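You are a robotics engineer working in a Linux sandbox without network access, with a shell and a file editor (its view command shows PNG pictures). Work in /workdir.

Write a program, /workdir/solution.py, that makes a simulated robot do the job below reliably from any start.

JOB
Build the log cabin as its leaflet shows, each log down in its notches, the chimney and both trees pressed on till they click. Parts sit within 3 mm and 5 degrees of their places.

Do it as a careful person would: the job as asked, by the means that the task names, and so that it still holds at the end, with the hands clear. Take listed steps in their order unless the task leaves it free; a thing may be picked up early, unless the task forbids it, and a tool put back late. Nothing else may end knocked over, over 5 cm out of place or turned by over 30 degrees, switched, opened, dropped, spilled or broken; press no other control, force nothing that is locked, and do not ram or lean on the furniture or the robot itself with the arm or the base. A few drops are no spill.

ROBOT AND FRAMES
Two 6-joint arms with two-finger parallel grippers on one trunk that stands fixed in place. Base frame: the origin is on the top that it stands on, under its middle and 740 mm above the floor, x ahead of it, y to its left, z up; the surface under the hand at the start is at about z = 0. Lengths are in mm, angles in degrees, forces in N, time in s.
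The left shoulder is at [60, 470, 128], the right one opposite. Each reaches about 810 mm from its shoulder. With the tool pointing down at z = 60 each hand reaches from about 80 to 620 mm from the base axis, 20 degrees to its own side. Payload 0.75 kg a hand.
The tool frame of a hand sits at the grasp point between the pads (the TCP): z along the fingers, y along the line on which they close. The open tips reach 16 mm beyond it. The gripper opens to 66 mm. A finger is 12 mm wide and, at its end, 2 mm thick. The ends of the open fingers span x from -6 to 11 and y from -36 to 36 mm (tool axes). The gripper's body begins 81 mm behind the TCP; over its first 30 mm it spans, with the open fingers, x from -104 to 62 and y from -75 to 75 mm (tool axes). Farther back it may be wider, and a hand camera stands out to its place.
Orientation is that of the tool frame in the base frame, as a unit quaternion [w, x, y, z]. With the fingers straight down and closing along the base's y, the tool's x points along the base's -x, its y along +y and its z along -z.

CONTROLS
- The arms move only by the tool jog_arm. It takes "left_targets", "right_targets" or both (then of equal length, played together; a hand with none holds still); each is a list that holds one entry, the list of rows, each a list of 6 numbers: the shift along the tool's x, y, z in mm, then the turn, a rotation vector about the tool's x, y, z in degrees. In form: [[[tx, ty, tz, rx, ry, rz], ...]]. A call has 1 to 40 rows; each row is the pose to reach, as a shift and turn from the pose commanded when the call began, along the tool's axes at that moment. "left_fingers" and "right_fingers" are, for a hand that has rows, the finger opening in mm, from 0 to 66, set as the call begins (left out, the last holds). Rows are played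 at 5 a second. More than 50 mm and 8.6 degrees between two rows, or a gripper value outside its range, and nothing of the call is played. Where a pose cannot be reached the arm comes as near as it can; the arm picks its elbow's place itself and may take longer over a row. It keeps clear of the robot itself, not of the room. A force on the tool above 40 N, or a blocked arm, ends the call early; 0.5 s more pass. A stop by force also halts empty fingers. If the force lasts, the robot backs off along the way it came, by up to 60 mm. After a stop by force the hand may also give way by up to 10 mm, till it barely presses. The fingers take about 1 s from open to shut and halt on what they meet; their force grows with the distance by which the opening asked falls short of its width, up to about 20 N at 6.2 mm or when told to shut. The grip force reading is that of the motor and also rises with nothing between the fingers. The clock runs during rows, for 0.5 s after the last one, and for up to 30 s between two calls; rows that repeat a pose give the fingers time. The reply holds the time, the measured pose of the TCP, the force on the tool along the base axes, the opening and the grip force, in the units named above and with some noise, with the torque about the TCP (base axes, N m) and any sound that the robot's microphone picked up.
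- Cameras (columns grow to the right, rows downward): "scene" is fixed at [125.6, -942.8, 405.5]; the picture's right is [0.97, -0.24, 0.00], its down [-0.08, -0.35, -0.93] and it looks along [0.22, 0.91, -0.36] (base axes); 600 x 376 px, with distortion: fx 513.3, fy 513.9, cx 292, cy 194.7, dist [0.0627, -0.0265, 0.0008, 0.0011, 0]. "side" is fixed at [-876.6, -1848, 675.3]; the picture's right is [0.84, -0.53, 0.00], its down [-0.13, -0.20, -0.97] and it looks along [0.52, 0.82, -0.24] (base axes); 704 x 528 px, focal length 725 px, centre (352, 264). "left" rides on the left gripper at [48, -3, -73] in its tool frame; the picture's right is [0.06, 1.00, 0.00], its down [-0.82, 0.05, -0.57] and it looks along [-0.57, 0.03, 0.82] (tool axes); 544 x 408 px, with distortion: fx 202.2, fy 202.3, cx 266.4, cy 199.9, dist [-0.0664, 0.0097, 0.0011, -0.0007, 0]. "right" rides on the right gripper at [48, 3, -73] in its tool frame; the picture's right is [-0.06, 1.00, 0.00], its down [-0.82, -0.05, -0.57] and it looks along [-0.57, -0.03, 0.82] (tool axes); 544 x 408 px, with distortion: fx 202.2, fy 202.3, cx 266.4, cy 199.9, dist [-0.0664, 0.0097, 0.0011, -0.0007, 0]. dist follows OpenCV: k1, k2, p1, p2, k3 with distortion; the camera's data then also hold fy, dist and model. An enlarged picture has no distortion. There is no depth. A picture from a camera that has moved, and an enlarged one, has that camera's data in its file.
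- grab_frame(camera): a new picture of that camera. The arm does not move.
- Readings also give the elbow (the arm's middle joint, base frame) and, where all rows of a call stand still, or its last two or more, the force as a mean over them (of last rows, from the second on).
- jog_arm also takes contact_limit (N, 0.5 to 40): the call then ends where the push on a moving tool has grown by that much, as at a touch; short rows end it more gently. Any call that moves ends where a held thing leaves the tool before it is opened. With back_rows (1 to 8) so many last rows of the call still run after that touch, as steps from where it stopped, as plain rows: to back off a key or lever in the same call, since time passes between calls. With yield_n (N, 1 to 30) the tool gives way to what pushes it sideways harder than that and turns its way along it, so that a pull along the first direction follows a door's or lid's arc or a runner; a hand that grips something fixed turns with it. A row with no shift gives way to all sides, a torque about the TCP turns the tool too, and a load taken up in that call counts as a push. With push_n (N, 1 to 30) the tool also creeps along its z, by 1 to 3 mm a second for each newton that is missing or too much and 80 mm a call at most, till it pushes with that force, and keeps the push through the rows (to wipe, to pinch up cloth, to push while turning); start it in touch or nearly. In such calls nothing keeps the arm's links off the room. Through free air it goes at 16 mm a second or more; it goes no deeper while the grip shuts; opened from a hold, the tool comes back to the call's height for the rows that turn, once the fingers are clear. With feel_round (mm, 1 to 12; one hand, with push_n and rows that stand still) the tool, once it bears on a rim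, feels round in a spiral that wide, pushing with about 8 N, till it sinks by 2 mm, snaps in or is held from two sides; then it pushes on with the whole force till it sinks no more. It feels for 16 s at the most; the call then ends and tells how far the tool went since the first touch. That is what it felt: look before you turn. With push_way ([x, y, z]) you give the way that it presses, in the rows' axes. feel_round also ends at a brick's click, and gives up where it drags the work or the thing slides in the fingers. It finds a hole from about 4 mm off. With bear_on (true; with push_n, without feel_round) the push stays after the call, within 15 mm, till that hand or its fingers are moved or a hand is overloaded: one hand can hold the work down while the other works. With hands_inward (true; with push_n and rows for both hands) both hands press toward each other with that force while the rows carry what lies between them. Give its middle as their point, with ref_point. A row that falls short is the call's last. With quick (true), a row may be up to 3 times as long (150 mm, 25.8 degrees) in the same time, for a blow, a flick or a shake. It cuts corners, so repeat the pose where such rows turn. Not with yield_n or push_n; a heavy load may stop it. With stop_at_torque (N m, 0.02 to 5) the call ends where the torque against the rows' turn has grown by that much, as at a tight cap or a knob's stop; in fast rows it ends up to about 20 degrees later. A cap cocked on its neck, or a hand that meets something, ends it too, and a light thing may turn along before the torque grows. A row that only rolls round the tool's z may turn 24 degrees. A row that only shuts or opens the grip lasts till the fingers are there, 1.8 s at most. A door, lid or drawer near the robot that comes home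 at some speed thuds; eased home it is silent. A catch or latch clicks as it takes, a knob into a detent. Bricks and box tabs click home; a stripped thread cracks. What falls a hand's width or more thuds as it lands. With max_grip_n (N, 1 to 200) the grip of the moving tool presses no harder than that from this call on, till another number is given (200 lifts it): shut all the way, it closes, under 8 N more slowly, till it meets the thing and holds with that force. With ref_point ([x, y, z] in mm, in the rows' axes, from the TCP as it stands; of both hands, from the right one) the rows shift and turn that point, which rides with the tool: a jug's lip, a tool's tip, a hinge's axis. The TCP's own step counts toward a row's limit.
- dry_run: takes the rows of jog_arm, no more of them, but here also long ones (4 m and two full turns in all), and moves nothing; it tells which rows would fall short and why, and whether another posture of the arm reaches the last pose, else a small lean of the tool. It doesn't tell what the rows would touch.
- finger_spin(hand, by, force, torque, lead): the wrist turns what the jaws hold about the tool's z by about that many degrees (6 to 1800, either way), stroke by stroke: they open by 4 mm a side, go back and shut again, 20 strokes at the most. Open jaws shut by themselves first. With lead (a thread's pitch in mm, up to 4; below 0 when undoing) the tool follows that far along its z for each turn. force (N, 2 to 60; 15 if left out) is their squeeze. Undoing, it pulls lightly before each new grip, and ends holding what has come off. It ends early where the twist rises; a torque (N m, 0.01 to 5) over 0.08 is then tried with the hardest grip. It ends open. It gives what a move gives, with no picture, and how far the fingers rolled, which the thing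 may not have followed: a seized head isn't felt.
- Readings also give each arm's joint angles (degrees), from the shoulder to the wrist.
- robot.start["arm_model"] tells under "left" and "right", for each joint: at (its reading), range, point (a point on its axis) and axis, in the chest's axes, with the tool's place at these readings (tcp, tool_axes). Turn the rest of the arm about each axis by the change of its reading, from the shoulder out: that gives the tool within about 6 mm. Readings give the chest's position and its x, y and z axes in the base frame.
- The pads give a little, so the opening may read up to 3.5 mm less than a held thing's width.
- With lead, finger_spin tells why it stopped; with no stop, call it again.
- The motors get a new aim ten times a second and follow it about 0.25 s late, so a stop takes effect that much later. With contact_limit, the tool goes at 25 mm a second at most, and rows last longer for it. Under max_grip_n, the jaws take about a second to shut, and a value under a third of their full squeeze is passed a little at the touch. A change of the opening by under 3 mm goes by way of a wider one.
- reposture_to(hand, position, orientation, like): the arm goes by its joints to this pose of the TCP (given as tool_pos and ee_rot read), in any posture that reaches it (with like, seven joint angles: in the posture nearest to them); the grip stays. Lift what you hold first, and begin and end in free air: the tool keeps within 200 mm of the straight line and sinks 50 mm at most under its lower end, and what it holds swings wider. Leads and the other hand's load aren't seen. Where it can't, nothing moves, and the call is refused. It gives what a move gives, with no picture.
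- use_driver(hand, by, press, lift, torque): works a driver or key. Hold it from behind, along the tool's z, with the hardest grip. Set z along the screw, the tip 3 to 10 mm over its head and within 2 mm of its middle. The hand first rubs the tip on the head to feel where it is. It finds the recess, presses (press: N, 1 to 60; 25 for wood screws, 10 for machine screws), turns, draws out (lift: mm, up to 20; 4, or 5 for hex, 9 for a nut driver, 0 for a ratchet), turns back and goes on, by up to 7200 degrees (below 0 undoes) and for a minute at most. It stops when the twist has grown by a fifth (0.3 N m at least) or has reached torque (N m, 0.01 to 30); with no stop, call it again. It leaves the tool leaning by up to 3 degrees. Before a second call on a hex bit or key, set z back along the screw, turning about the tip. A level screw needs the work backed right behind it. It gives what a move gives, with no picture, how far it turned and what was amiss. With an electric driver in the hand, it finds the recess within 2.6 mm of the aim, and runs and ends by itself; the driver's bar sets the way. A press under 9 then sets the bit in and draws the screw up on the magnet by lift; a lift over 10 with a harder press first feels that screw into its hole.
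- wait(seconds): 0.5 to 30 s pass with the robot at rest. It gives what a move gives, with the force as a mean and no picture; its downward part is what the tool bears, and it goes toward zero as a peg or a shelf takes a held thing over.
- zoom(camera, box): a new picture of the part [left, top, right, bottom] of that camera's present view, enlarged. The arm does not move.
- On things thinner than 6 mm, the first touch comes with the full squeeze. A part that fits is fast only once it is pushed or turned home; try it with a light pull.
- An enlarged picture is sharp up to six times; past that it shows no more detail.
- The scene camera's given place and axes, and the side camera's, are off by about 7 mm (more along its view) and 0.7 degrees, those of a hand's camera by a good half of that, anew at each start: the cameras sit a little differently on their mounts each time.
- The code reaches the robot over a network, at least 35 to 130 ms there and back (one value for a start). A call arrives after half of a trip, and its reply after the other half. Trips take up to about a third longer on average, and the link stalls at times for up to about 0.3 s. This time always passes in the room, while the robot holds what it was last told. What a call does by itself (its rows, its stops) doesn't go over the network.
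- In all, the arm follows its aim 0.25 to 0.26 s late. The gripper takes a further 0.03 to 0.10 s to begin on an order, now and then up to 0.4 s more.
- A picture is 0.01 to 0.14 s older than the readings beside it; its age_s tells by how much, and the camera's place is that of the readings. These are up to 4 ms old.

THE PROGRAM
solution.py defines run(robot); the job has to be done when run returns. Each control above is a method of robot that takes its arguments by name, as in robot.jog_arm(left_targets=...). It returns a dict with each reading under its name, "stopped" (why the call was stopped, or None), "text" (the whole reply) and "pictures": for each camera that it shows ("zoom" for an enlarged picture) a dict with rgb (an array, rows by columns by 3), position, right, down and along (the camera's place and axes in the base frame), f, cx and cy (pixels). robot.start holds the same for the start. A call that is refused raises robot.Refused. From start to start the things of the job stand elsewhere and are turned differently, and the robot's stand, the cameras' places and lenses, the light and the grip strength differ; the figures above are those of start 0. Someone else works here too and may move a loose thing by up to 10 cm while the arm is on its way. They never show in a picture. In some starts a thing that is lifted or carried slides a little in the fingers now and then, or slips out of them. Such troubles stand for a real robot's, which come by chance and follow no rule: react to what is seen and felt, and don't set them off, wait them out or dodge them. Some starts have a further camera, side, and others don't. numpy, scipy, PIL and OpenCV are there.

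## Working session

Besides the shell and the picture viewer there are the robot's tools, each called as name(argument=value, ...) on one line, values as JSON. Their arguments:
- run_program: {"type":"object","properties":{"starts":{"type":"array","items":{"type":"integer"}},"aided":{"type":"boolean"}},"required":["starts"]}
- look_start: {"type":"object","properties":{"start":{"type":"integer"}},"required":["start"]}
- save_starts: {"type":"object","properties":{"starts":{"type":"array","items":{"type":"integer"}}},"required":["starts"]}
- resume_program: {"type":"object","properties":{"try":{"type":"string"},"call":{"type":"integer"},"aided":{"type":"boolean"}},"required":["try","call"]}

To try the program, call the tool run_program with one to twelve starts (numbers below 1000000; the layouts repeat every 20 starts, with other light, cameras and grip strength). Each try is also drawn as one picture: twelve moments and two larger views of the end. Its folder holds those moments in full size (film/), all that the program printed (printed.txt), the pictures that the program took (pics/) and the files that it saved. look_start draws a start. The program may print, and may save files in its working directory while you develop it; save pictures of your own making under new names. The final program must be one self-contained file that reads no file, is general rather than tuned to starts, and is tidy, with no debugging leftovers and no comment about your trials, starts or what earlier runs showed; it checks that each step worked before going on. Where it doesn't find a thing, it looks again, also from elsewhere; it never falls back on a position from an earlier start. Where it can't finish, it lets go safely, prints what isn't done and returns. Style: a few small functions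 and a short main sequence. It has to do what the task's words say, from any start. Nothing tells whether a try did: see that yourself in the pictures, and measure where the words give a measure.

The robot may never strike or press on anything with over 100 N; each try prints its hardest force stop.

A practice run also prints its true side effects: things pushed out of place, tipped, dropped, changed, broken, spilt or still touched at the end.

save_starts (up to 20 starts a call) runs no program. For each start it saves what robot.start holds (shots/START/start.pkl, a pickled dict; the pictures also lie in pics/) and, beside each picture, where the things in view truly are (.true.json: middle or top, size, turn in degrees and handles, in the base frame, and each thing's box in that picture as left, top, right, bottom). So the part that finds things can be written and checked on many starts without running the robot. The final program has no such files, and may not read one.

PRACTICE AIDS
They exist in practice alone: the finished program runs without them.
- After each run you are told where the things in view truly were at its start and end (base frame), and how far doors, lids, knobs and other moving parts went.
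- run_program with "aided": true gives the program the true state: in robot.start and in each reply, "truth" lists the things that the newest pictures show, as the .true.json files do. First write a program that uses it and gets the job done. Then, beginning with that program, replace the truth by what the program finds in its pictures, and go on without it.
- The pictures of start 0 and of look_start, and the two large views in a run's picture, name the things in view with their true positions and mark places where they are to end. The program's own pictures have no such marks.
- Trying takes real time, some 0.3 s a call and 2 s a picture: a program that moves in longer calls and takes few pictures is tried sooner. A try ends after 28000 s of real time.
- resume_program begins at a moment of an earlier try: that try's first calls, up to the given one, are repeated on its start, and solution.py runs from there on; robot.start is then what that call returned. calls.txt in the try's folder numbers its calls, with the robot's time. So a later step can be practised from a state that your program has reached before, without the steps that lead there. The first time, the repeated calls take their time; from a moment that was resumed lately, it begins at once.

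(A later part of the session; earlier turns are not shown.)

```bash
cd /workdir; cat src/40_bench.py src/50_plan.py
```

```text
# ---------------------------------------------------------------- what is where

STEADY_BIAS, PASSING_BIAS = (1.2, 0.8, 0.8, 3, 2.5, 4), np.full(6, 0.25)  # degrees at each joint
MOUNT_SLACK = (4, 4, 5, 0.4, 0.4, 0.4)
DRIFT = np.array([0.15, 0.15, 0.1, 0.02, 0.02, 0.1])  # of a part, from one picture to the next


class Part(Body):
    """A part of the kit. It lies loose, or rides on a hand or on the base."""

    def __init__(self, kind, pose=np.eye(4)):
        super().__init__(kind.shape, pose)
        self.kind, self.found, self.quality = kind, False, 0

    def doubt(self):
        """Have it looked for anew, unless a hand holds it."""
        self.found = isinstance(self.parent, Arm)


class Seat(Body):
    """The place that the leaflet gives to a part."""

    def __init__(self, kind, local, parent):
        super().__init__(kind.shape, local, parent)
        self.kind, self.part, self.attempts = kind, None, 0

    def take(self, part):
        part.put(part.pose, self.parent)
        self.part = part

    def vacate(self):
        self.part.put(self.part.pose)
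        self.part = None

    def error(self, part):
        """How far the part's middle lies beside and above its place, and by how much it is turned."""
        x, y, z = apply(part.pose, self.shape.middle) - apply(self.pose, self.shape.middle)
        return np.array([np.hypot(x, y), z, norm(between(self.pose, part.pose)[4:])])


class Bench:
    """All that the pictures have shown of the hands, the base and the parts."""

    def __init__(self, robot):
        self.arms = left, right = Arm(robot, "left"), Arm(robot, "right")
        left.other, right.other = right, left
        self.base, self.parts = Part(BASE), [Part(kind) for kind, _ in LEAFLET]
        roof = next(part for part in self.parts if part.kind is ROOF)
        self.seats = [Seat(kind, place, roof if kind is CHIMNEY else self.base) for kind, place in LEAFLET]
        self.belief = Belief({**dict.fromkeys(self.arms, np.r_[STEADY_BIAS, PASSING_BIAS]),
                              **dict.fromkeys([left.camera, right.camera], MOUNT_SLACK),
                              **dict.fromkeys([self.base] + self.parts, np.zeros(6))})
        for arm in self.arms:
            Fit(arm.view(robot.start["pictures"][arm.side]), arm.tips, self.belief)

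    @property
    def known(self):
        return [part for part in [self.base] + self.parts if part.found and (self.base.found or not part.rides_on(self.base))]

    @property
    def standing(self):
        return [part for part in self.known if not any(map(part.rides_on, self.arms))]

    @property
    def loose(self):
        return [part for part in self.standing if part not in [self.base] + [seat.part for seat in self.seats]]

    @property
    def missing(self):
        return [part for part in [self.base] + self.parts if not part.found]

    @property
    def empty(self):
        return [seat for seat in self.seats if not seat.part]

    @property
    def uppermost(self):
        """The seats of the cabin's top layer."""
        filled = [seat for seat in self.seats if seat.part and not seat.kind.clicks]
        tops = [seat.shape.heights(seat.local).max() for seat in filled]
        return [seat for seat, top in zip(filled, tops) if top > max(tops) - 0.1]

    def look(self, arm, *target):
        """Take a picture, enlarged round the target if there is one, and correct hands and parts by it."""
        for moved in self.arms:
            kept = np.exp(-abs(moved.readings - moved.last_seen).max() / 50)
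            self.belief.loosen(moved, np.kron([0, np.sqrt(1.005 - kept ** 2)], PASSING_BIAS), np.repeat([1, kept], 6))
            moved.nudge(moved.bias * [[0], [kept - 1]])
            moved.last_seen = moved.readings
        for part in self.known:
            self.belief.loosen(part, DRIFT * (LEVEL if part is self.base else 1))
        pose = arm.pose  #DEV
        fit = Fit(arm.picture(*target), self.known or arm.tips, self.belief)
        if self.base.found: dev('look', arm.side, between(pose, arm.pose), 'base', fit.support(self.base), int(fit.seen(self.base)), 'all', fit.support(*self.known), int(fit.seen(*self.known)), 'surprise', int(getattr(fit, 'surprise', 0)), *[f'{b.kind.name}:{fit.support(b):.2f}' for b in self.known if fit.seen(b) > 60 and fit.support(b) < .6], state=(self, [fit.view], arm.load))  #DEV
        return fit

    def confirm(self, fit, part, slack, least=0.7):
        """Whether the picture bears the part out: where it was, within the slack of that, or shifted lengthwise."""
        if not fit.doubts(part, least):
            return True
        before, trials = self.belief.snapshot(), []
        for share in (0, 0.25, -0.25, 0.5, -0.5):
            part.local = part.local @ shift(share * part.shape.radius)
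            self.belief.loosen(part, slack)
            trial = Fit(fit.view, [part], self.belief, self.known)
            trials.append((trial.shown(part) - trial.seen(part) * (0.5 + abs(share) / 8), trial, self.belief.snapshot()))
            restore(before)
        _, best, after = max(trials, key=itemgetter(0))
        pose = part.pose  #DEV
        better = best.support(part) > max(0.65, fit.support(part) + 0.12) and best.shown(part) > fit.shown(part) + 20
        if better:
            restore(after)
        if better or least < 0.8: dev('CONFIRM', part.kind.name, fit.support(part), int(fit.seen(part)), best.support(part), better and between(pose, part.pose))  #DEV
        return better or fit.support(part) > 0.45

    def survey(self, arm):
        """Take a picture, forget the loose parts that it belies and give the patches that may be missing ones."""
        fit = self.look(arm)
        for part in self.loose + [self.base] * self.base.found:
            part.found = not fit.doubts(part, 0.5)
            if not part.found: dev('BELIED', part.kind.name, part.pose[:3, 3])  #DEV
        if not self.base.found:
            self.find_base(fit.view)
        colours = {part.shape.colour for part in self.missing if self.base.found}
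        return [patch for patch in patches(fit.view.frozen(), self.known, colours) if in_work_area(patch.at_height(20))]

    def guesses(self, sightings, fallen):
        """Parts that would roughly fill the patches: upright ones, or missing ones in all the ways they can fall."""
        patch = sightings[0]
        kinds = dict.fromkeys(part.kind for part in (self.missing if fallen else self.parts))
        parts = [Part(kind, lay(kind.shape, sightings, shift(z=FLOOR) @ rest)) for kind in kinds
                 for rest in kind.rests[:None if fallen else 1] if kind.shape.colour == patch.colour]
        return [part for part in parts if patch.score(part.shape, part.pose[None]) > -0.1 and patch.share_on(part) > 0.5]

    def judge(self, guesses, views, patch, slack):
        """Fit each guess to the views and give the one that best explains these and the patch."""
        for guess in guesses:
            for _ in views:
                belief, support = Belief({guess: slack}), []
                for view in views:
                    support.append(Fit(view, [guess], belief, self.known).support(guess))
                    belief.loosen(guess, 8 * DRIFT)
            guess.quality = np.mean(support) * min(patch.share_on(guess) + 0.05, 1)
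            dev('  guess', guess.kind.name, guess.quality, np.array(support), patch.score(guess.shape, guess.pose[None])[0], guess.pose[:3, 3], yaw_of(guess.pose), guess.pose[2, :3])  #DEV
        return max(guesses, key=attrgetter("quality"))

    def find_base(self, view):
        for patch in islice(patches(view, self.known, [GRASS]), 1):
            pose = lay(BASE.shape, [patch], BASE.rests[0])
            best = self.judge([Part(BASE, pose @ way) for way in BASE.nearly], [view], patch, (10, 10, 10, 3, 3, 5))
            if best.quality > 0.75:
                self.admit(self.base, shift(*best.pose[:2, 3]) @ turn(z=yaw_of(best.pose)), view, (0, 0, 0))

    def recognise(self, guesses, views, patch):
        """Take note of the best guess if it is good enough. With one view it is taken to stand as the kit is laid out."""
        laid_out = len(views) == 1
        best = self.judge(guesses, views, patch, (6, 6, 8, 2, 2, 3) if laid_out else (4, 4, 4, 8, 8, 3))
        places = [part for part in self.missing + self.loose if part.kind is best.kind]
        part = min(places, key=lambda part: part.found * part.quality, default=best)
        if best.quality > max(0.6, part.found * part.quality) and places and all(gap(best, p) > -4 for p in self.known):
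            pose, part.quality = way_round(best, views[-1]), best.quality
            upright = shift(*pose[:2, 3], FLOOR) @ turn(z=yaw_of(pose)) @ part.kind.rests[0]
            lying = shift(z=max(-part.shape.heights(pose).min(), 0)) @ pose
            self.admit(part, upright if laid_out else lying, views[-1], (2, 0.1, 0.1) if laid_out else (1, 2, 2))
            dev('FOUND', part.kind.name, part.quality, part.pose[:3, 3], yaw_of(part.pose), part.pose[2, :3], state=(self, views[-1:], part))  #DEV

    def admit(self, part, pose, view, slack):
        part.put(pose)
        part.found = True
        self.belief.loosen(part, (150, 150, *slack, 45), 0)
        Fit(view, [part], self.belief, self.known, (16, 6, 0))


def way_round(part, view):
    """The part's pose, turned so that its pale details fall where the view shows them."""
    ways = [Part(part.kind, part.pose @ variant) for variant in part.kind.nearly]
    details = [apply(way.pose, middle) for way in ways for colour, _, middle, _ in part.shape.pieces if colour == PEG]
    if not details:
        return part.pose
    shown, rays = tint(view.rgb[view.cells(view.project(details))])[:, 2], unit(details - view.eye)
    return min(ways, key=lambda way: abs(view.colours[cast(view.eye, rays, [way])[2], 2] - shown).sum()).pose


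# ---------------------------------------------------------------- planning moves

FAR = 20  # gaps beyond this many mm don't matter
HAND_ROOM = 440, 490  # a hand that only looks keeps within this x and y, clear of the leaflet and the wall
SKIM = 4  # a part that is to be set down is planned for this far above the ground
HOVER = 75  # from this far above its hold the hand takes a first close look at a part
MARGINS = (14, 0), (8, 4)  # by how much the fingers open wider than a part, and what that costs

Plan = namedtuple("Plan", "arm way hold opening")  # way: the part's pose, of those alike, that the hold refers to


def gap(a, b):
    """About how far apart two bodies are."""
    A, B = a.pose, b.pose
    p, q = apply(A, a.shape.corners), apply(B, b.shape.corners)
    if max((p.min(0) - q.max(0)).max(), (q.min(0) - p.max(0)).max()) > FAR:
        return FAR
    T = inv(A) @ B
    return min(FAR, a.shape.distance(apply(T, b.shape.cloud)).min(), b.shape.distance(apply(inv(T), a.shape.cloud)).min())


def ghost(arm, pose, width=None, loaded=False):
    """The bodies of the gripper as they would stand at this pose and opening."""
    hand, present = Body(None, pose), arm.width
    arm.spread(width or present)
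    bodies = [Body(body.shape, body.local, hand) for body in arm.gripper if loaded or body is not arm.load]
    arm.spread(present)
    return bodies


def room(arm, pose, obstacles, width=None, loaded=True):
    """The least gap between the obstacles and the gripper at this pose."""
    bodies = ghost(arm, pose, width, loaded)
    palm_height = arm.palm.shape.heights(pose).min() - 2 * FLOOR
    return min(palm_height, *(gap(body, obstacle) for body in bodies for obstacle in obstacles))


def travel(bench, arm, pose, fingers=None, first_right=True):
    """Go to the pose, passing over what is in the way. With first right, the other hand makes room."""
    start, end = arm.pose, arm.posture(pose)
    if end is None:
        raise Interrupted("a pose is out of reach")
    if first_right and not arm.other.load and any(map(arm.crowds, np.linspace(arm.angles, end, 6)[2:])):
        park(bench, arm.other)
    obstacles, width = bench.standing + arm.other.gripper, max(arm.width, fingers or 0)
    wanted = min(FAR, room(arm, start, obstacles, width), room(arm, pose, obstacles, width)) - 1.5
    for height in np.arange(min(start[2, 3], pose[2, 3]), 400, 20):
        first, last = arm.line(arm.angles, arm.raised(start, height)), arm.line(end, arm.raised(pose, height))[::-1]
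        way = arm.paced([first[-1], last[0]], 20)
        if all(room(arm, arm.chain(angles)[0], obstacles, width) > min(FAR - 1, wanted + 5 * min(i, len(way) - 1 - i))
               for i, angles in enumerate(way)):
            dev('travel', arm.side, pose[:3, 3], 'height', height)  #DEV
            return arm.follow(arm.paced(first + last, 30 if arm.load else 40), fingers, trust=1)
    raise Interrupted("there is no free way")


def lookout(arm, x, y, z, yaw=0):
    return arm.raised(shift(x, y, z) @ turn(z=yaw) @ DOWN, z)


def park(bench, arm):
    """Take the hand out of the other's way."""
    if arm.pose[1, 3] * arm.sign < 280 or arm.pose[2, 3] < 200:
        travel(bench, arm, lookout(arm, 280, 340 * arm.sign, 290), first_right=False)


def aimed(arm, target, azimuth, elevation, distance, pitch):
    """The pose of the hand whose camera looks down at the target from that side, and past the fingers."""
    sight = turn(z=azimuth) @ turn(y=elevation)
    pose = sight @ turn(y=-pitch) @ DOWN
    pose[:3, 3] = target - distance * sight[:3, 0] - pose[:3, :3] @ arm.camera.local[:3, 3]
    return pose


def vantages(bench, arm, target):
    """Three poses, as far apart as they can be, from which the hand's camera sees the target."""
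    poses = [aimed(arm, target, *way, 320, 80) for way in product(np.arange(-135, 120, 30) + 30 * random.random(), (50, 65, 80))]
    poses = [pose for pose in poses if (abs(pose[:2, 3]) < HAND_ROOM).all() and not arm.cramped(pose)
             and arm.posture(pose) is not None and room(arm, pose, bench.standing, 66) > 15]
    return max(combinations(poses, 3), key=lambda three: norm(np.cross(*np.diff(three, axis=0)[:, :3, 3])), default=())


def watch(bench, arm, seat):
    """Put the free hand where its camera sees the seat past the other hand, which hovers over that."""
    part = Body(seat.shape, shift(z=seat.kind.depth) @ seat.pose)
    bodies, options = [part, *bench.standing, *ghost(arm.other, shift(z=-25) @ arm.other.pose)], []
    for azimuth, distance, pitch in product((40, 30, 20, 10, 55, 70, 85), (350, 300, 410), (73, 60)):
        pose = aimed(arm, apply(bench.base.pose, (0, 10, 70)), -azimuth * arm.sign, 27, distance, pitch)
        angles, eye = arm.posture(pose), apply(pose, arm.camera.local[:3, 3])
        if angles is not None and not arm.crowds(angles) and not arm.cramped(shift(*eye)):
            hidden = np.mean(cast(eye, unit(apply(part.pose, part.shape.core) - eye), bodies)[1] != 0)
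            options.append((4 * hidden + abs(azimuth - 40) / 15 + abs(distance - 350) / 50 + (73 - pitch) / 10, pose))
    if not options:
        raise Interrupted("there is no place to watch from")
    pose = min(options, key=itemgetter(0))[1]
    if norm(arm.pose[:3, 3] - pose[:3, 3]) > 30:
        travel(bench, arm, pose, 66, first_right=False)


def holds(kind):
    """Poses of the hand on a part of this kind, in the part's axes, each with a cost."""
    tip = FINGER_TIP[FINGER_TIP[:, 2] > 0]
    for grip, lean, flip in product(kind.grips, range(-50, 51, 10), (0, 180)):
        hand = turn(y=lean) @ DOWN @ turn(z=flip)
        pad, end = apply(hand, (tip[:, 0].mean(), 0, PAD)), apply(hand, tip)
        cost = (lean / 20) ** 2 + abs(grip[0, 3]) / 10 + 30 * min(5 * (1 - grip[2, 2]), 1)
        yield grip @ shift(-pad[0], 0, -end[:, 2].min()) @ hand, cost


def effort(arm, pose, obstacles, width, floor=0):
    """How awkward it is for the arm to work at this pose; infinite if it can't."""
    angles, above = arm.posture(pose), shift(z=30) @ pose
    if angles is None or arm.stretch(above) > REACH - 2 or arm.posture(arm.backed_off(pose, HOVER)) is None:
        return np.inf
    tips = arm.tips[0].shape.heights(pose).min() - abs(pose[2, 1]) * width / 2
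    free = min(tips - floor + 4, room(arm, pose, obstacles, width), room(arm, arm.backed_off(pose, 30), obstacles, width))
    strain = overreach(arm, above) + (angles[5] / 120) ** 4 + (angles[3] / 60) ** 2
    failures = sum(abs(angles - mishap).max() < 12 for mishap in arm.mishaps)
    return np.inf if free < 0.5 else strain + 3 * failures + 60 / free ** 2 + max(FLOOR - tips, 0)


def overreach(arm, pose):
    return (max(arm.stretch(pose) - 545, 0) / 20) ** 2


def plan(bench, part, goals):
    """The plan that best serves to bring the part to one of the goals in one go; None if there is none."""
    giver = [body for arm in bench.arms if arm.load for body in ghost(arm, arm.pose)]
    kind, others = part.kind, [body for body in bench.standing if body is not part]
    ways, floor = [part.pose @ variant for variant in kind.alike], part.shape.heights(part.pose).min()
    options = [(cost + overreach(arm, shift(z=30) @ goal @ hold), cost + 6 * (part.pose[1, 3] * arm.sign < -80), arm, hold, goal)
               for (hold, cost), arm, goal in product(holds(kind), bench.arms, goals) if not arm.load]
    best, lowest = None, np.inf
    for least, cost, arm, hold, goal in sorted(options, key=itemgetter(0)):
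        picks = [way for way in ways if least < lowest and (way @ hold)[2, 2] < -0.4 and arm.stretch(way @ hold) < REACH]
        width = kind.width(hold) if picks else 0
        cost += effort(arm, goal @ hold, others, width + 8) if width else np.inf
        for way, (margin, risk) in product(picks[::1 + len(picks) // 9], MARGINS[arm.cramped(part.pose):]):
            opening = min(width + margin, 66)
            total = cost + risk + effort(arm, way @ hold, others + giver, opening, floor) if cost + risk < lowest else np.inf
            if total < lowest and arm.reaches(way @ hold, opening):
                best, lowest = Plan(arm, way, hold, opening), total
                chosen = goal  #DEV
    if best: dev('PLAN', kind.name, lowest, best.arm.side, 'hold', best.hold[:3, 3], best.opening, 'z', (best.way @ best.hold)[:3, 2], (chosen @ best.hold)[:3, 2], best.arm.posture(best.way @ best.hold).round(), best.arm.posture(chosen @ best.hold).round())  #DEV
    return best


def stopovers(bench, kind):
    """Poses just above the lawn, or else the table, in front of the cabin, where both hands can take a part anew."""
    turns = (0, 180, 90, -90) if kind is PANEL else () if kind is ROOF else (0,)
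    y, z = (TREE_Y, PLATE_TOP) if kind.shape.radius < TREE_X - 8 else (-135, 0)
    return [bench.base.pose @ shift(0, y, z + SKIM) @ turn(z=yaw) @ kind.rests[0] for yaw in turns]


def meetings(kind):
    """Poses in the air, half way between lying and standing, at which a part that is held on its side changes hands."""
    return [shift(230, 0, 200) @ turn(z=yaw) @ turn(x=45) for yaw in (0, 180) if kind in (GABLE, PANEL, CHIMNEY, TREE)]


def clearings(bench, kind):
    """Poses just above the free table in front of the base, for a fallen part that can't be righted where it lies."""
    return [bench.base.pose @ shift(0, -145, SKIM) @ rest for rest in kind.rests[1:3]]


def route(bench, seat, part):
    """The plan to take the part straight to the seat if that can be, else a step nearer; else None."""
    stages = [seat.pose], stopovers(bench, part.kind), meetings(part.kind), clearings(bench, part.kind)
    return next(filter(None, (plan(bench, part, goals) for goals in stages[:2 if part.parent else 4])), None)


def candidates(bench, seat):
    """The loose parts that fit the seat. Those that are in the way or on its side come first."""
    def remoteness(part):
        beside = 3 * seat.pose[:2, 3] - 2 * bench.base.pose[:2, 3]
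        return norm(part.pose[:2, 3] - beside) + 30 * min(gap(part, body) for body in [bench.base, *bench.seats])

    return sorted((part for part in bench.loose if part.kind is seat.kind and bench.base.found), key=remoteness)


def strokes(bench, part):
    """The cost, arm, start and end of each stroke by which shut fingers could push the part toward the base's front."""
    others, middle = [body for body in bench.standing if body is not part], apply(part.pose, part.shape.middle)
    height = min(max(middle[2], FLOOR + 3), part.shape.heights(part.pose).max() - 4)
    axis = np.linalg.svd(apply(part.pose, part.shape.core)[:, :2] - middle[:2])[2][0]
    for angle in range(0, 360, 45):
        way = turn(z=np.degrees(np.arctan2(axis[1], axis[0])) + angle)
        steps = {length: shift(*length * way[:3, 0]) for length in range(-100, 61, 4)}
        if all(gap(Body(part.shape, steps[s] @ part.pose), body) > -2 - s / 10 for s in (12, 36, 60) for body in others):
            x, y, _ = apply(inv(bench.base.pose) @ steps[60], middle)
            cost = np.hypot(x, y) + 150 * abs(np.arctan2(x, -y)) + angle % 90
            for arm, roll, lean in product(bench.arms, range(0, 360, 90), (0, 25, -25)):
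                hand = shift(*middle[:2], height) @ way @ turn(z=roll) @ turn(y=lean) @ DOWN @ shift(-3, 0, -16)
                start = next((steps[s] @ hand for s in range(-8, -101, -4) if room(arm, steps[s] @ hand, [part], 4) > 3), hand)
                yield cost + sum(effort(arm, steps[s] @ start, others, 4) for s in (0, 32, 60)), arm, start, steps[60] @ start
```

```bash
cd /workdir; cat src/60_task.py; cat dev/x2.py; cat dev/v.sh
```

```text
# ---------------------------------------------------------------- the steps

GRIPPED = np.array([1.5, 0.5, 1.5, 3, 1.5, 0.7])  # how far a part may shift and turn as the fingers shut
SLID = np.array([4, 0.2, 3, 0.5, 4, 0.3])  # and how far on its way
NUDGED = np.array([5, 5, 4, 4, 4, 4])
LOOKOUTS = [(270, 130, 270), (305, 365, 300), (410, 340, 270), (400, 130, 270), (220, 230, 270), (340, 460, 300)]
TOLERANCE = 2.6, 3, 4.5  # mm beside and above the seat, and degrees
ON_PEG = 8.3  # a part less high than this above its seat has the peg in its hole
ATTEMPTS = 14


def calibrate(bench, arm):
    """Learn the errors of the arm's joints from views of the base that differ more and more."""
    bench.base.found = False
    for x, y, z, yaw in [(290, 70, 270, 0), (290, 130, 270, 0), (300, 170, 230, -50)]:
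        with suppress(Interrupted):
            park(bench, arm.other)
            travel(bench, arm, lookout(arm, x, 35 + y * arm.sign, z, yaw * arm.sign), 66)
            view = bench.look(arm).view
            if not bench.base.found:
                bench.find_base(view)
    dev('BIAS', arm.bias.sum(0), bench.belief.doubt(arm)[:6])  #DEV


def examine(bench, arm, guess):
    """Look at a fallen part from three sides, to tell which it is and how it has come to lie."""
    middle, sightings = apply(guess.pose, guess.shape.middle), []
    for pose in vantages(bench, arm, middle):
        travel(bench, arm, pose, 66)
        shown = patches(bench.look(arm, guess, 100).view.frozen(), bench.known, [guess.shape.colour])
        sightings += islice((patch for patch in shown if norm(np.cross(patch.sight, middle - patch.view.eye)) < 80), 1)
    guesses = bench.guesses(sightings, True) if len(sightings) > 1 else []
    guesses = [part for part in guesses if any(patch.view.holds(part) for patch in sightings)]
    if guesses:
        bench.recognise(guesses, [patch.view for patch in sightings], sightings[-1])


def identify(bench, arm, patch, thorough):
    """Find out whether the patch is a missing part. One that has been seen before may have fallen over since."""
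    strayed = thorough or any(part.quality and part.shape.colour == patch.colour for part in bench.missing)
    guesses = bench.guesses([patch], strayed) if thorough or patch.whole else []
    if guesses and strayed:
        examine(bench, arm, guesses[0])
    elif guesses and any(not part.quality for part in bench.parts):
        bench.recognise(guesses, [arm.picture(guesses[0])], patch)


def search(bench):
    """Look from one place after another, first where they last were, till the base and all parts are found."""
    places = [(bench.arms[int(y < 0)], x, y, 280) for x, y in (part.pose[:2, 3] for part in bench.missing) if x]
    places += [(arm, x, 35 + y * arm.sign, z)
               for arm, (x, y, z) in [*product(bench.arms, LOOKOUTS[:3]), *product(bench.arms[::-1], LOOKOUTS[3:])]]
    for thorough, (arm, *place) in product((False, True), places):
        if bench.missing and not arm.load:
            with suppress(Interrupted):
                park(bench, arm.other)
                travel(bench, arm, lookout(arm, *place, thorough * random.uniform(-30, 30)), 66)
                for patch in bench.survey(arm):
                    identify(bench, arm, patch, thorough)


def lose(part):
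    part.doubt()
    raise Interrupted(f"the {part.kind.name} is not where it was")


def approach(bench, arm, part, hold, opening):
    """Bring the open fingers round the part, looking at it on the way."""
    planned = part.pose
    above = part.shape.heights(planned).max() - (planned @ hold)[2, 3] + 24
    travel(bench, arm, arm.backed_off(planned @ hold, HOVER), opening)
    bench.belief.loosen(part, SLID if part.parent else NUDGED * LEVEL / 3)
    if not bench.confirm(bench.look(arm), part, NUDGED * LEVEL, 0.85):
        lose(part)
    if misfit(part, planned)[0] > 12:
        raise Interrupted(f"the {part.kind.name} has moved")
    for height, trust in (above, 1), (2, 0):
        arm.move(arm.backed_off(part.pose @ hold, height), step=12, trust=trust)
        if bench.look(arm).doubts(part, 0.5):
            lose(part)
    arm.settle(part.pose @ hold, 1.3)


def take(bench, part, arm, way, hold, opening):
    """Pick the part up, or take it from the other hand."""
    giver, width = part.parent, part.kind.width(hold)
    part.put(way, giver)
    approach(bench, arm, part, hold, opening)
    arm.grip(0)
    dev('GRIPPED', arm.width, width, between(part.pose @ hold, arm.pose))  #DEV
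    if not width - 7 < arm.width < width + 2.5:
        arm.grip(opening)
        lose(part)
    x, _, z, _, pitch, _ = motion_of(inv(arm.pose) @ part.pose @ hold)
    arm.origin, arm.failures = stopovers(bench, part.kind)[0] if giver else shift(z=SKIM) @ part.pose, 0
    arm.load, part.parent, part.local = part, arm, motion([x, 0, z, 0, pitch, 0]) @ inv(hold)
    bench.belief.loosen(part, GRIPPED, 0)
    if giver:
        giver.load = None
        giver.grip(66)
    (giver or arm).rise(HOVER if giver else 25)
    return arm


def shove(bench, part):
    """Push a part that no hand can take a little way toward the open."""
    options = [stroke for stroke in strokes(bench, part) if stroke[0] < np.inf]
    if options:
        _, arm, start, end = min(options, key=itemgetter(0))
        dev('SHOVE', part.kind.name, arm.side, start[:3, 3], end[:3, 3], start[:3, 2])  #DEV
        travel(bench, arm, arm.backed_off(start, HOVER), 4)
        bench.look(arm)
        part.doubt()
        for pose in start, end, arm.backed_off(end, HOVER):
            arm.move(pose, step=8)


def fetch(bench, seat, parts):
    """Get one of the parts into a hand for the seat, and tell which hand that is."""
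    for part in parts:
        best = route(bench, seat, part)
        if best:
            return take(bench, part, *best)
    if not parts:
        raise Interrupted(f"no {seat.kind.name} is to be seen")
    if not parts[0].parent:
        shove(bench, parts[0])
    parts[0].doubt()
    raise Interrupted(f"no hand could take the {seat.kind.name} as it lay")


def inspect(bench, arm, part, slack):
    """Measure the part and the cabin with both hands' cameras, and tell whether the watching one bears the part out."""
    bench.belief.loosen(part, slack)
    before = part.local  #DEV
    fit = bench.look(arm.other, part)
    if not bench.confirm(fit, bench.base, NUDGED * LEVEL):
        lose(bench.base)
    borne_out = bench.confirm(fit, part, 2 * SLID if arm.load else NUDGED)
    bench.look(arm)
    dev('inspect', between(before, part.local), 'doubt', bench.belief.doubt(part), borne_out)  #DEV
    return borne_out


def over(arm, seat, height):
    """The pose of the hand at which its part is this far above the seat."""
    return shift(z=height) @ seat.pose @ inv(arm.load.local)


def align(bench, arm, seat):
    """Bring the held part to just above where it would meet its seat, measuring and correcting in turn."""
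    height = seat.kind.depth + 3
    arm.move(over(arm, seat, height + 4), trust=1)
    for within in np.linspace(0.8, 1.4, 5):
        if not inspect(bench, arm, arm.load, SLID / 4):
            lose(arm.load)
        dev('OVER', between(over(arm, seat, height) @ arm.load.local, arm.load.pose))  #DEV
        if arm.is_at(over(arm, seat, height), within):
            return
        arm.settle(over(arm, seat, height), within - 0.1)


def lower(bench, arm, seat):
    """Bring the held part straight down till it all but rests in its seat, and anew if it strays on the way."""
    part = arm.load
    for within in 1.4, 1.7, np.inf:
        align(bench, arm, seat)
        arm.move(shift(z=(4 if part.kind.clicks else 0.5) - seat.error(part)[1]) @ arm.pose, step=5)
        inspect(bench, arm, part, SLID / 2)
        dev('DOWN', between(seat.pose, part.pose), arm.clicked)  #DEV
        aside, above, _ = seat.error(part)
        if aside < within or (part.kind.clicks and above < ON_PEG):
            return
        arm.rise(part.kind.depth + 10)


def press(arm, seat):
    """Push the held part down till it clicks, feeling round for its peg if it has missed that."""
    aside, above, _ = seat.error(arm.load)
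    for force, spiral in (8, 1 if above < ON_PEG else 4), (13, 1):
        if aside < 3.5 and not arm.clicked:
            pose = arm.pose  #DEV
            arm.jog(np.zeros((8, 6)), push_way=(-arm.pose[2, :3]).tolist(), push_n=force, feel_round=spiral)
            dev('PUSH', force, spiral, arm.pose[:3, 3] - pose[:3, 3], between(pose, arm.pose)[3:])  #DEV
    return arm.clicked


def release(bench, arm):
    """Open the fingers and take them up clear of the part."""
    part, pose = arm.load, arm.load.pose
    arm.grip(arm.width + 10)
    part.put(pose)
    arm.load = None
    bench.belief.loosen(part, NUDGED / 3, 0)
    arm.rise(part.shape.heights(pose).max() - arm.pose[2, 3] + 40)


def place(bench, arm, seat):
    """Set the held part into its seat, let go and see that it sits there."""
    part, arm.clicked = arm.load, False
    travel(bench, arm, arm.raised(over(arm, seat, part.kind.depth + 25), 0))
    watch(bench, arm.other, seat)
    if not inspect(bench, arm, part, SLID):
        lose(part)
    lower(bench, arm, seat)
    if not (press(arm, seat) if part.kind.clicks else seat.error(part)[1] < 3.5):
        raise Interrupted(f"the {part.kind.name} did not go down")
    release(bench, arm)
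    seat.take(part)
    if seat.parent is not bench.base:
        bench.belief.loosen(seat.parent, NUDGED * LEVEL / 3)
    inspect(bench, arm, part, np.zeros(6))
    dev('PLACED', part.kind.name, between(seat.pose, part.pose))  #DEV
    if not part.kind.clicks and (seat.error(part) > TOLERANCE).any():
        seat.vacate()
        raise Interrupted(f"the {part.kind.name} does not sit right")


def set_down(bench, arm, goal):
    """Put the held part down just below the goal."""
    park(bench, arm.other)
    travel(bench, arm, arm.raised(shift(z=20) @ goal @ inv(arm.load.local), 0))
    bench.look(arm)
    heights = arm.load.shape.heights
    arm.move(shift(z=heights(goal).min() - heights(arm.load.pose).min() - SKIM - 1) @ arm.pose, step=5)
    release(bench, arm)


def can_bring(bench, arm, goal):
    """Whether the hand can bring its part to the goal as it holds it."""
    pose = goal @ inv(arm.load.local)
    return arm.posture(pose) is not None and room(arm, pose, bench.standing, loaded=False) > -1


def put_aside(bench, arm):
    """Put the held part down in front of the cabin, or else where it came from, to be looked at anew."""
    part = arm.load
    goals = stopovers(bench, part.kind) + clearings(bench, part.kind)
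    set_down(bench, arm, next((goal for goal in goals if can_bring(bench, arm, goal)), arm.origin))
    part.doubt()


def advance(bench, seat):
    """Bring a part into the seat, or else to a place from which it can be taken better."""
    arm = next((arm for arm in bench.arms if arm.load), None) or fetch(bench, seat, candidates(bench, seat))
    if can_bring(bench, arm, seat.pose):
        return place(bench, arm, seat)
    for goal in stopovers(bench, seat.kind):
        if can_bring(bench, arm, goal):
            return set_down(bench, arm, goal)
    for goal in meetings(seat.kind):
        if can_bring(bench, arm, goal):
            park(bench, arm.other)
            travel(bench, arm, goal @ inv(arm.load.local))
            bench.belief.loosen(arm.load, SLID)
            bench.look(arm)
            return fetch(bench, seat, [arm.load])
    put_aside(bench, arm)
    search(bench)


def recover(bench):
    """Lift the hands off the work and note what has left the fingers. Give up a hold that has failed three times."""
    for arm in sorted(bench.arms, key=lambda arm: bool(arm.load)):
        part, arm.failures = arm.load, arm.failures + 1
        arm.mishaps.append(arm.angles)
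        with suppress(Interrupted):
            if arm.pose[2, 3] < 100 or room(arm, arm.pose, bench.standing + arm.other.gripper) < FAR:
                arm.rise(40 if part else HOVER)
        if part and arm.width < 7:
            part.put(part.pose)
            part.found, arm.load = False, None
        elif part and arm.failures >= 3 and bench.base.found:
            with suppress(Interrupted):
                put_aside(bench, arm)


def fill(bench, seat):
    """Try till a part sits in the seat, and tell whether one does."""
    while not seat.part and seat.attempts < ATTEMPTS:
        seat.attempts += 1
        try:
            advance(bench, seat)
        except Interrupted as reason:
            dev('INTERRUPTED', reason)  #DEV
            recover(bench)
            search(bench)
    return bool(seat.part)


def review(bench):
    """Take up again each step whose part has been pushed out of its place, unless other parts rest on it by now."""
    for seat in bench.uppermost:
        if (seat.error(seat.part) > TOLERANCE).any():
            dev('REOPENED', seat.kind.name, seat.error(seat.part))  #DEV
            seat.vacate()


def withdraw(bench):
    for arm in bench.arms:
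        with suppress(Interrupted):
            if arm.load:
                put_aside(bench, arm)
            park(bench, arm)


def run(robot):
    bench = Bench(robot)
    for arm in bench.arms[::-1]:
        calibrate(bench, arm)
    search(bench)
    while bench.empty and fill(bench, bench.empty[0]):
        review(bench)
    withdraw(bench)
    print("Not done: " + ", ".join(seat.kind.name for seat in bench.empty) if bench.empty else "The cabin is built.")

# forced drops
DROPS = {'gable': 1.5, 'chimney': .7, 'ridge pole': 1, 'roof': .7, 'long log': 2.5, 'short log': 2.5, 'door': .7, 'tree': 1}
_follow, _fill, _due, _rng = Arm.follow, fill, [], []
def fill(bench, seat):
    if not _rng: _rng.append(np.random.default_rng(int(abs(bench.arms[0].colours.sum()) * 1e3)))
    share = DROPS.get(seat.kind.name, 0) / sum(k is seat.kind for k, _ in LEAFLET)
    _due[:] = [1] if _rng[0].random() < share and not seat.attempts else []
    return _fill(bench, seat)
def _f2(self, path, fingers=None, trust=0.0):
    if not (_due and self.load and len(path) > 7): return _follow(self, path, fingers, trust)
    _due.clear(); k = _rng[0].integers(1, len(path) + 1); _follow(self, path[:k], None, 1)
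    self.grip(self.width + 8); self.grip(0)
    raise Interrupted(f'FORCED DROP {self.load.kind.name} at {self.pose[:3, 3].round()} width {self.width}')
Arm.follow = _f2
# v.sh RUN a b [exclude regex]
awk -v a=$2 -v b=$3 '$1>=a && $1<=b' /workdir/runs/$1/dev.txt | grep -Ev "${4:-look |settle|inspect|OVER}" | cut -c1-${W:-175} | uniq
```

```bash
cd /workdir; bash dev/v.sh 025_start71 230 740 "look |settle|inspect|OVER|travel|guess" | head -120
```

```text
 233  302 DOWN [.32 -.25 .24 -.07 .17 -.05] False
 237  306 PLACED long log [.23 -.35 -.13 .04 .24 -.10]
 237  306 PLAN long log 1.27 left hold [3.25 .00 9.4] 35.00 z [.00 -.00 -1] [.00 .00 -1] [40 4 126 -.00 50 -50] [64 31 77 -.00 72 -20]
 245  318 GRIPPED 20.70 21.00 [.76 -1.03 1.84 .50 .15 .11]
 249  325 INTERRUPTED FORCED DROP long log at [307. 199. 103.] width 0.1
 259  352 FOUND long log 0.91 [307 201 26.2] -88.97 [.03 .02 1]
 259  352 PLAN long log 1.33 left hold [3.25 .00 9.4] 35.00 z [.02 -.03 -1] [.00 .00 -1] [48 11 115 .00 52 -42] [64 31 77 -.00 72 -20]
 268  372 GRIPPED 20.80 21.00 [-.16 .03 1 .10 .03 -.15]
 285  390 DOWN [1.85 .22 .09 .44 -.04 .19] False
 302  410 DOWN [.75 .71 .13 .34 -.25 .11] False
 306  414 PLACED long log [.95 .77 -.45 .68 .09 .47]
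 306  414 PLAN short log 1.55 left hold [3.25 .00 9.4] 35.00 z [.00 .00 -1] [.00 .00 -1] [4 -8 141 -.00 47 -86] [57 22 89 .00 69 63]
 314  427 GRIPPED 20.90 21.00 [.28 -.65 .12 .22 -.05 .29]
 318  436 INTERRUPTED FORCED DROP short log at [339. 170. 110.] width 0.0
 327  459 FOUND short log 0.89 [338 161 13.2] 5.59 [.01 .09 1]
 330  483 PLAN short log 5.54 left hold [3.25 .00 9.4] 29.00 z [-.00 .00 -1] [.00 .00 -1] [5 -18 151 -.00 48 -85] [57 22 89 .00 69 63]
 335  495 INTERRUPTED the short log is not where it was
 345  520 FOUND short log 0.99 [293 389 21.1] -89.43 [-.01 .14 .99]
 345  520 PLAN short log 1.58 left hold [3.25 .00 9.4] 35.00 z [.14 .01 -.99] [.00 .00 -1] [23 -10 144 -6 40 -62] [57 22 89 .00 69 63]
 354  560 GRIPPED 20.80 21.00 [.04 -.45 -.19 -.17 -.22 .18]
 370  582 DOWN [.62 .00 .75 .06 -.39 -.10] False
 374  586 PLACED short log [.14 .00 -.14 .42 .41 .17]
 374  586 SHOVE short log left [416 168 28.3] [357 163 28.3] [.00 .00 -1]
 379  614 INTERRUPTED no hand could take the short log as it lay
 391  641 FOUND short log 0.87 [284 157 13.6] -178.04 [-.08 -.15 -.99]
 391  641 PLAN short log 34.78 left hold [4.24 4.82 10.3] 36.00 z [-.09 -.55 -.83] [-.13 -.43 -.89] [39 11 127 54 37 -6] [55 32 77 25 56 47]
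 401  667 GRIPPED 21.80 22.00 [.53 -.13 .60 .12 .15 -.25]
 405  674 INTERRUPTED FORCED DROP short log at [305. 109. 120.] width 0.0
 416  698 FOUND short log 0.80 [304 168 13.3] 0.70 [-.01 .14 -.99]
 416  698 PLAN short log 13.87 left hold [-9.84 .00 10.5] 29.00 z [.16 -.14 -.98] [.17 .02 -.98] [54 10 120 -5 38 58] [67 42 56 -10 80 75]
 426  720 GRIPPED 23.40 21.00 [-.87 -.57 -2.38 .18 -.29 .18]
 446  745 DOWN [1.52 -2.39 5.91 -.93 -.01 -.14] False
 456  754 DOWN [.32 -1.48 5.79 -.17 .22 .26] False
 456  754 INTERRUPTED the short log did not go down
 474  772 DOWN [.85 -1.16 5.88 -.63 .62 .14] False
 484  780 DOWN [.58 -.53 5.15 -.21 .51 .36] False
 484  780 INTERRUPTED the short log did not go down
 488  785 CONFIRM short log 0.23 78 0.27 False
 489  785 INTERRUPTED the short log is not where it was
 504  826 FOUND short log 0.94 [217 27.6 30.2] 96.05 [.02 .98 .22]
 504  826 PLAN short log 35.02 right hold [-3.25 11.9 .00] 38.00 z [.21 .04 -.98] [.24 .02 -.97] [77 35 74 -13 66 -14] [86 34 81 -15 64 -3]
 513  852 GRIPPED 22.60 24.00 [-.19 .57 -.89 -.11 .03 .06]
 528  886 FOUND short log 0.87 [145 19.6 13.4] -84.09 [-.01 .99 -.14]
 528  886 PLAN short log 34.48 right hold [-3.25 11.9 .00] 38.00 z [.13 .03 -.99] [.24 .02 -.97] [83 34 80 -8 64 -9] [86 34 81 -15 64 -3]
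 536  910 GRIPPED 22.60 24.00 [.92 -2.13 -.02 .14 .20 .18]
 552  949 FOUND short log 0.81 [147 19.8 12.9] 95.59 [.04 .98 .18]
 552  949 PLAN short log 35.80 right hold [-4.24 11.9 .00] 38.00 z [.19 -.12 -.98] [.25 -.15 -.96] [85 39 70 -12 76 -6] [87 41 69 -16 79 -4]
 563  984 GRIPPED 22.60 24.00 [.16 .16 .29 -.01 .21 .25]
 578 1017 FOUND short log 0.86 [146 19.4 13] 96.30 [.01 .99 .14]
 578 1017 PLAN short log 34.96 right hold [-3.25 11.9 .00] 38.00 z [.14 .03 -.99] [.24 .02 -.97] [83 34 80 -9 64 -9] [86 34 81 -15 64 -3]
 588 1045 GRIPPED 22.80 24.00 [-.34 -.39 -.33 .05 -.02 .17]
 603 1078 FOUND short log 0.87 [146 20 12.9] 96.32 [.01 .99 .14]
 603 1078 PLAN short log 34.98 right hold [-3.25 11.9 .00] 38.00 z [.14 .03 -.99] [.24 .02 -.97] [83 34 80 -8 64 -9] [86 34 81 -15 64 -3]
 613 1106 GRIPPED 22.70 24.00 [1.38 -.25 .08 .19 -.17 -.12]
 629 1145 FOUND short log 0.84 [148 18.8 12.8] 95.52 [.05 .98 .17]
 629 1145 PLAN short log 35.69 right hold [-4.24 11.9 .00] 38.00 z [.18 -.11 -.98] [.25 -.15 -.96] [85 39 71 -11 76 -6] [87 41 69 -16 79 -4]
 640 1180 GRIPPED 22.60 24.00 [.75 -.03 1.29 .04 .20 .05]
 655 1213 FOUND short log 0.85 [146 18.9 13.3] 96.28 [.01 .99 .14]
 655 1213 PLAN short log 34.72 right hold [-3.25 11.9 .00] 38.00 z [.14 .03 -.99] [.24 .02 -.97] [83 34 80 -9 64 -9] [86 34 81 -15 64 -3]
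 665 1241 GRIPPED 22.70 24.00 [.27 .09 1.22 -.10 .04 .06]
 681 1280 FOUND short log 0.83 [147 19.2 12.9] 96.05 [.05 .98 .17]
 681 1280 PLAN short log 35.63 right hold [-4.24 11.9 .00] 38.00 z [.18 -.11 -.98] [.25 -.15 -.96] [85 39 71 -12 75 -7] [87 41 69 -16 79 -4]
 691 1312 GRIPPED 22.90 24.00 [.35 -.28 2.16 .19 .23 -.12]
 706 1346 FOUND short log 0.84 [146 18.4 13] 96.17 [.02 .99 .13]
 706 1346 PLAN short log 34.78 right hold [-3.25 11.9 .00] 38.00 z [.13 .03 -.99] [.24 .02 -.97] [83 33 81 -8 63 -10] [86 34 81 -15 64 -3]
 716 1373 GRIPPED 22.60 24.00 [.10 .24 .00 .04 -.17 -.05]
 732 1412 FOUND short log 0.85 [148 19.2 12.7] 95.84 [.05 .99 .16]
```

```bash
cd /workdir; cat dev/lib.py; cat dev/tfall.py; cat dev/show2.py; cat dev/ed.py; cat dev/build.py; ls runs/025_start71 | head -20; df -h /workdir | tail -1
```

```text
import glob,sys,time
sys.path.insert(0,'/workdir/dev')
for _f in sorted(glob.glob('/workdir/src/*.py')): exec(compile(open(_f).read(),_f,'exec'))
exec(open('/workdir/dev/vis.py').read())
KIND={'cabin base':(BASE,-15),'long log':(LONG_LOG,0),'short log':(SHORT_LOG,0),'gable':(GABLE,-15.5),'ridge pole':(POLE,0),'cabin door panel':(PANEL,0),'cabin roof':(ROOF,-37.2)}
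def true_pose(t): return shift(*t['centre'])@turn(z=t['yaw'])@shift(z=KIND[t['name']][1])
def dec(r):
    r=dict(r); r['pictures']={k:dict(v,rgb=cv2.imdecode(v['rgb'],1)) for k,v in r.get('pictures',{}).items()}; return r
def _fmt(a):
    if isinstance(a, np.ndarray): return '[' + ' '.join(f'{x:.3g}' if abs(x) >= 1 else f'{x:.2f}'.replace('0.', '.') for x in a.ravel().round(2)) + ']'
    return f'{a:.2f}' if isinstance(a, (float, np.floating)) else str(a)
def dev(*a,state=None): print(*map(_fmt,a))
def true_bench(s):
    d,T=shot(s)
    class Rb: start=d
    b=Bench(Rb); b.base.local=true_pose(T[0]); b.parts=[Part(KIND[t['name']][0],true_pose(t)) for t in T[1:]]
    B=shift(*T[-1]['centre'][:2],9)@turn(z=T[-1]['yaw'])@shift(-60,5)
    b.parts+=[Part(TREE,B@shift(-125,-125)),Part(TREE,B@shift(-50,-125)),Part(CHIMNEY,B@shift(25,-125))]
    for p in [b.base]+b.parts: p.found=True
    return b
# offline planner test for fallen parts: tfall.py KIND shots... [gap] [v]
exec(open('/workdir/dev/lib.py').read())
_dev=dev
def dev(*a,**k):
    if 'v' in sys.argv and a[0]!='travel': _dev(*a)
def follow(self,path,fingers=None,trust=0):
    self.readings=path[-1]-self.bias.sum(0); self.local=self.chain(self.angles)[0]
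    if fingers: self.spread(fingers)
Arm.follow=follow
kind=globals()[sys.argv[1]]; rng=np.random.default_rng(1)
for s in [int(x) for x in sys.argv[2:] if x.isdigit()]:
  for which in [i for i,(k,_) in enumerate(LEAFLET) if k is kind][-1:]:
    b=true_bench(s); b.seats[-3].parent=next(p for p in b.parts if p.kind is ROOF)
    for a in b.arms: a.reaches=lambda pose,w,a=a: norm(pose[:2,3]-a.points[0,:2])>125+w/2
    for seat in b.seats[:which+1]:
        part=min((p for p in b.loose if p.kind is seat.kind),key=lambda p:norm(p.pose[:2,3]-3*seat.pose[:2,3]+2*b.base.pose[:2,3]))
        if seat is not b.seats[which]: part.put(seat.pose,b.base); seat.part=part
    P=part.pose; out=[]
    for trial in range(6):
        while True:
            yaw=rng.uniform(0,360) if kind.clicks else yaw_of(P)+180*(trial%2)+rng.normal()*30
            rests=kind.rests[:5] if 'log' in kind.name or kind in(POLE,ROOF) else kind.rests[1:]
            rest=rests[rng.integers(len(rests))]@kind.nearly[trial//2%len(kind.nearly)]
            part.put(shift(*(P[:2,3]+rng.uniform(.0,.5)*(seat.pose[:2,3]-P[:2,3])+rng.normal(size=2)*15),9)@turn(z=yaw)@rest)
            if 'gap' in sys.argv:
                sg=-np.sign(P[1,3]); g=rng.uniform(0,5); x=rng.uniform(-70,70); yaw=90*(kind.shape.radius>64 and not kind.clicks)+180*(trial%2)+rng.normal()*4
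                for d in range(110,220):
                    part.put(b.base.pose@shift(sg*d,x,0)@turn(z=yaw)@rest)
                    if gap(part,b.base)>g: break
            if all(gap(part,p)>0 for p in b.standing if p is not part): break
        log=[]; t=time.time(); dev("AT",part.pose[:3,3],"top",part.pose[:3,2],"gap",min(gap(part,p) for p in b.standing if p is not part))
        for a in b.arms: follow(a,[a.posture(lookout(a,280,340*a.sign,290))],66)
        for step in range(7):
          try:
            best=route(b,seat,part)
            if not best:
                c,arm,A,E=min(strokes(b,part),key=itemgetter(0),default=(np.inf,0,0,0))
                if c==np.inf: print('   ',(inv(b.base.pose)@part.pose)[:3].round(2).tolist(),[(p.kind.name,round(gap(p,part))) for p in b.standing if gap(p,part)<20 and p is not part],{tuple((E-A)[:2,3].round().tolist()) for _,_,A,E in strokes(b,part)})
                if c==np.inf or part.parent: raise Interrupted('no stroke')
                d=E[:3,3]-A[:3,3]; part.put(shift(*d*.92)@part.pose); log.append(f'{arm.side[0]}:push{d[:2].round()}'); continue
            arm,way,hold,op=best; travel(b,arm,arm.backed_off(way@hold,HOVER),op); arm.move(way@hold)
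            giv=arm.other.load
            if giv: arm.other.load=None; arm.other.spread(66); arm.other.rise(HOVER)
            arm.load,part.parent,part.local=part,arm,inv(hold); arm.spread(kind.width(hold)); giv or arm.rise(25); log.append(arm.side[0]+':')
            name,g=[(name,g) for name,G in (('seat',[seat.pose]),('stop',stopovers(b,kind)),('meet',meetings(kind)),('clear',clearings(b,kind))) for g in G if can_bring(b,arm,g)][0]
            log[-1]+=name; park(b,arm.other); travel(b,arm,arm.raised(shift(z=30*(name!='meet'))@g@hold,0))
            if name=='seat': break
            if name!='meet': arm.load=None; part.put(shift(z=-4)@g); arm.rise(50)
          except Interrupted as e:
            log.append('FAIL '+str(e)[:12]); import traceback
            if 'way' in str(e):
                tb=e.__traceback__
                while tb.tb_next: tb=tb.tb_next
                L=tb.tb_frame.f_locals; print('   ',L['arm'].side,L['start'][:3,3],L['start'][:3,2],L['pose'][:3,3],L['wanted'],[round(room(L['arm'],L['arm'].chain(a)[0],L['obstacles'],L['width'])) for a in L['way']])
            break
        for a in b.arms: a.load=None
        out.append('>'.join(log)+f'({time.time()-t:.0f})')
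    print(kind.name,s,*out,flush=True)
# usage: show2.py RUN:n RUN:n:raw ...  -> /tmp/m.png
import sys; args=sys.argv[1:]; sys.argv=['x']
exec(open('/workdir/dev/show.py').read())
ims=[]
for a in args:
    run,n,*raw=a.split(':'); run=glob.glob(f'/workdir/runs/{run.replace("_","_start")}')[0].split('/')[-1]
    st=[s for s in states(run) if s['n']<=int(n)][-1]; b,views,part=recall(run,st); v=views[-1]
    im=overlay(v,b.known,k=2,Outline=Outline) if not raw else cv2.resize(np.uint8(v.rgb[::-1,::-1,::-1]),None,fx=2,fy=2)
    cv2.putText(im,f'{run[-2:]}:{v.n}',(5,30),0,1,(0,255,255),2); ims.append(cv2.resize(im,(1088,816)))
mont(ims,2 if len(ims)<=4 else 3,'/tmp/m.png',0.6 if len(ims)<=4 else 0.5)
def sub(f,a,b):
    f=__import__('glob').glob(f'/workdir/src/{f}*')[0]; s=open(f).read(); assert a in s,(f,a); open(f,'w').write(s.replace(a,b))
def cut(f,a,b,new):
    f=__import__('glob').glob(f'/workdir/src/{f}*')[0]; s=open(f).read(); i=s.index(a); j=s.index(b,i) if b else len(s); open(f,'w').write(s[:i]+new+s[j:])
import glob,sys,re
src=''.join(open(f).read() for f in sorted(glob.glob('/workdir/src/*.py')))
if sys.argv[1:2]==['final']:
    src=''.join(l for l in src.splitlines(True) if not l.rstrip().endswith('#DEV'))
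else:
    src+=''.join(open(f).read() for f in sys.argv[1:])+open('/workdir/dev/rec.py').read()
compile(src,'solution.py','exec'); open('/workdir/solution.py','w').write(src); print(src.count('\n'),'lines')
calls.txt
dev.txt
film
film.png
log.pkl
pics
printed.txt
solution.py
states.pkl
/dev/vda        252G   12G   70G  14% /
```

```bash
cd /workdir; cat dev/show.py; OMP_NUM_THREADS=1 python3 dev/show2.py 025_71:416 025_71:425 025_71:455 025_71:456 025_71:504 025_71:732 && echo ok
```

```text
# usage: show.py run n [n...]  -> overlays of the logged states with those call numbers
exec(open('/workdir/dev/lib.py').read())
KINDS={k.name:k for k,_ in LEAFLET}
def states(run):
    f=open(f'/workdir/runs/{run}/states.pkl','rb'); out=[]
    while True:
        try: out.append(pickle.load(f))
        except Exception: return out
_c={}
def recall(run,st):
    if run not in _c:
        _c.clear(); L=load(run)
        class Rb: start=dec(L[0][2])
        _c[run]=L,Bench(Rb)
    L,b=_c[run]; b.base.local=st['base']; b.base.found=True; b.belief.covariance=st['cov'].astype(float)
    for a,(pose,cam,w,col,bias,ra) in zip(b.arms,st['arms']): a.local,a.camera.local,a.colours,a.bias,a.readings,a.last_seen,a.load=pose,cam,col,bias,ra,ra,None; a.spread(w)
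    for p,(name,pose,par,found) in zip(b.parts,st['parts']):
        p.put(pose); p.found=found
        if par=='base': p.put(pose,b.base)
        elif par: a=b.arms[par=='right']; p.put(pose,a); a.load=p
    for s,i in zip(b.seats,st['seats']): s.part=b.parts[i] if i>=0 else None
    views=[]
    for n,pose in st['views']:
        name,kw,r=L[n]; a=b.arms[kw['camera']=='right']; v=a.view(list(dec(r)['pictures'].values())[0]); v.n=n
        views.append(v)
    return b,views,b.parts[st['part']] if st['part']>=0 else None
if __name__=='__main__' and sys.argv[0].endswith('show.py'):
    run=sys.argv[1]; S=states(run); ims=[]; raw='raw' in sys.argv
    for n in [int(x) for x in sys.argv[2:] if x.isdigit()]:
        st=[s for s in S if s['n']<=n][-1]; b,views,part=recall(run,st)
        for v in views:
            im=overlay(v,b.known,k=2,Outline=Outline) if not raw else cv2.resize(np.uint8(v.rgb[::-1,::-1,::-1]),None,fx=2,fy=2)
            cv2.putText(im,str(v.n),(5,30),0,1,(0,255,255),2); ims.append(im)
    mont(ims,2 if len(ims)<=4 else 3,'/tmp/m.png',0.7 if len(ims)<=4 else 0.55)
ok
```

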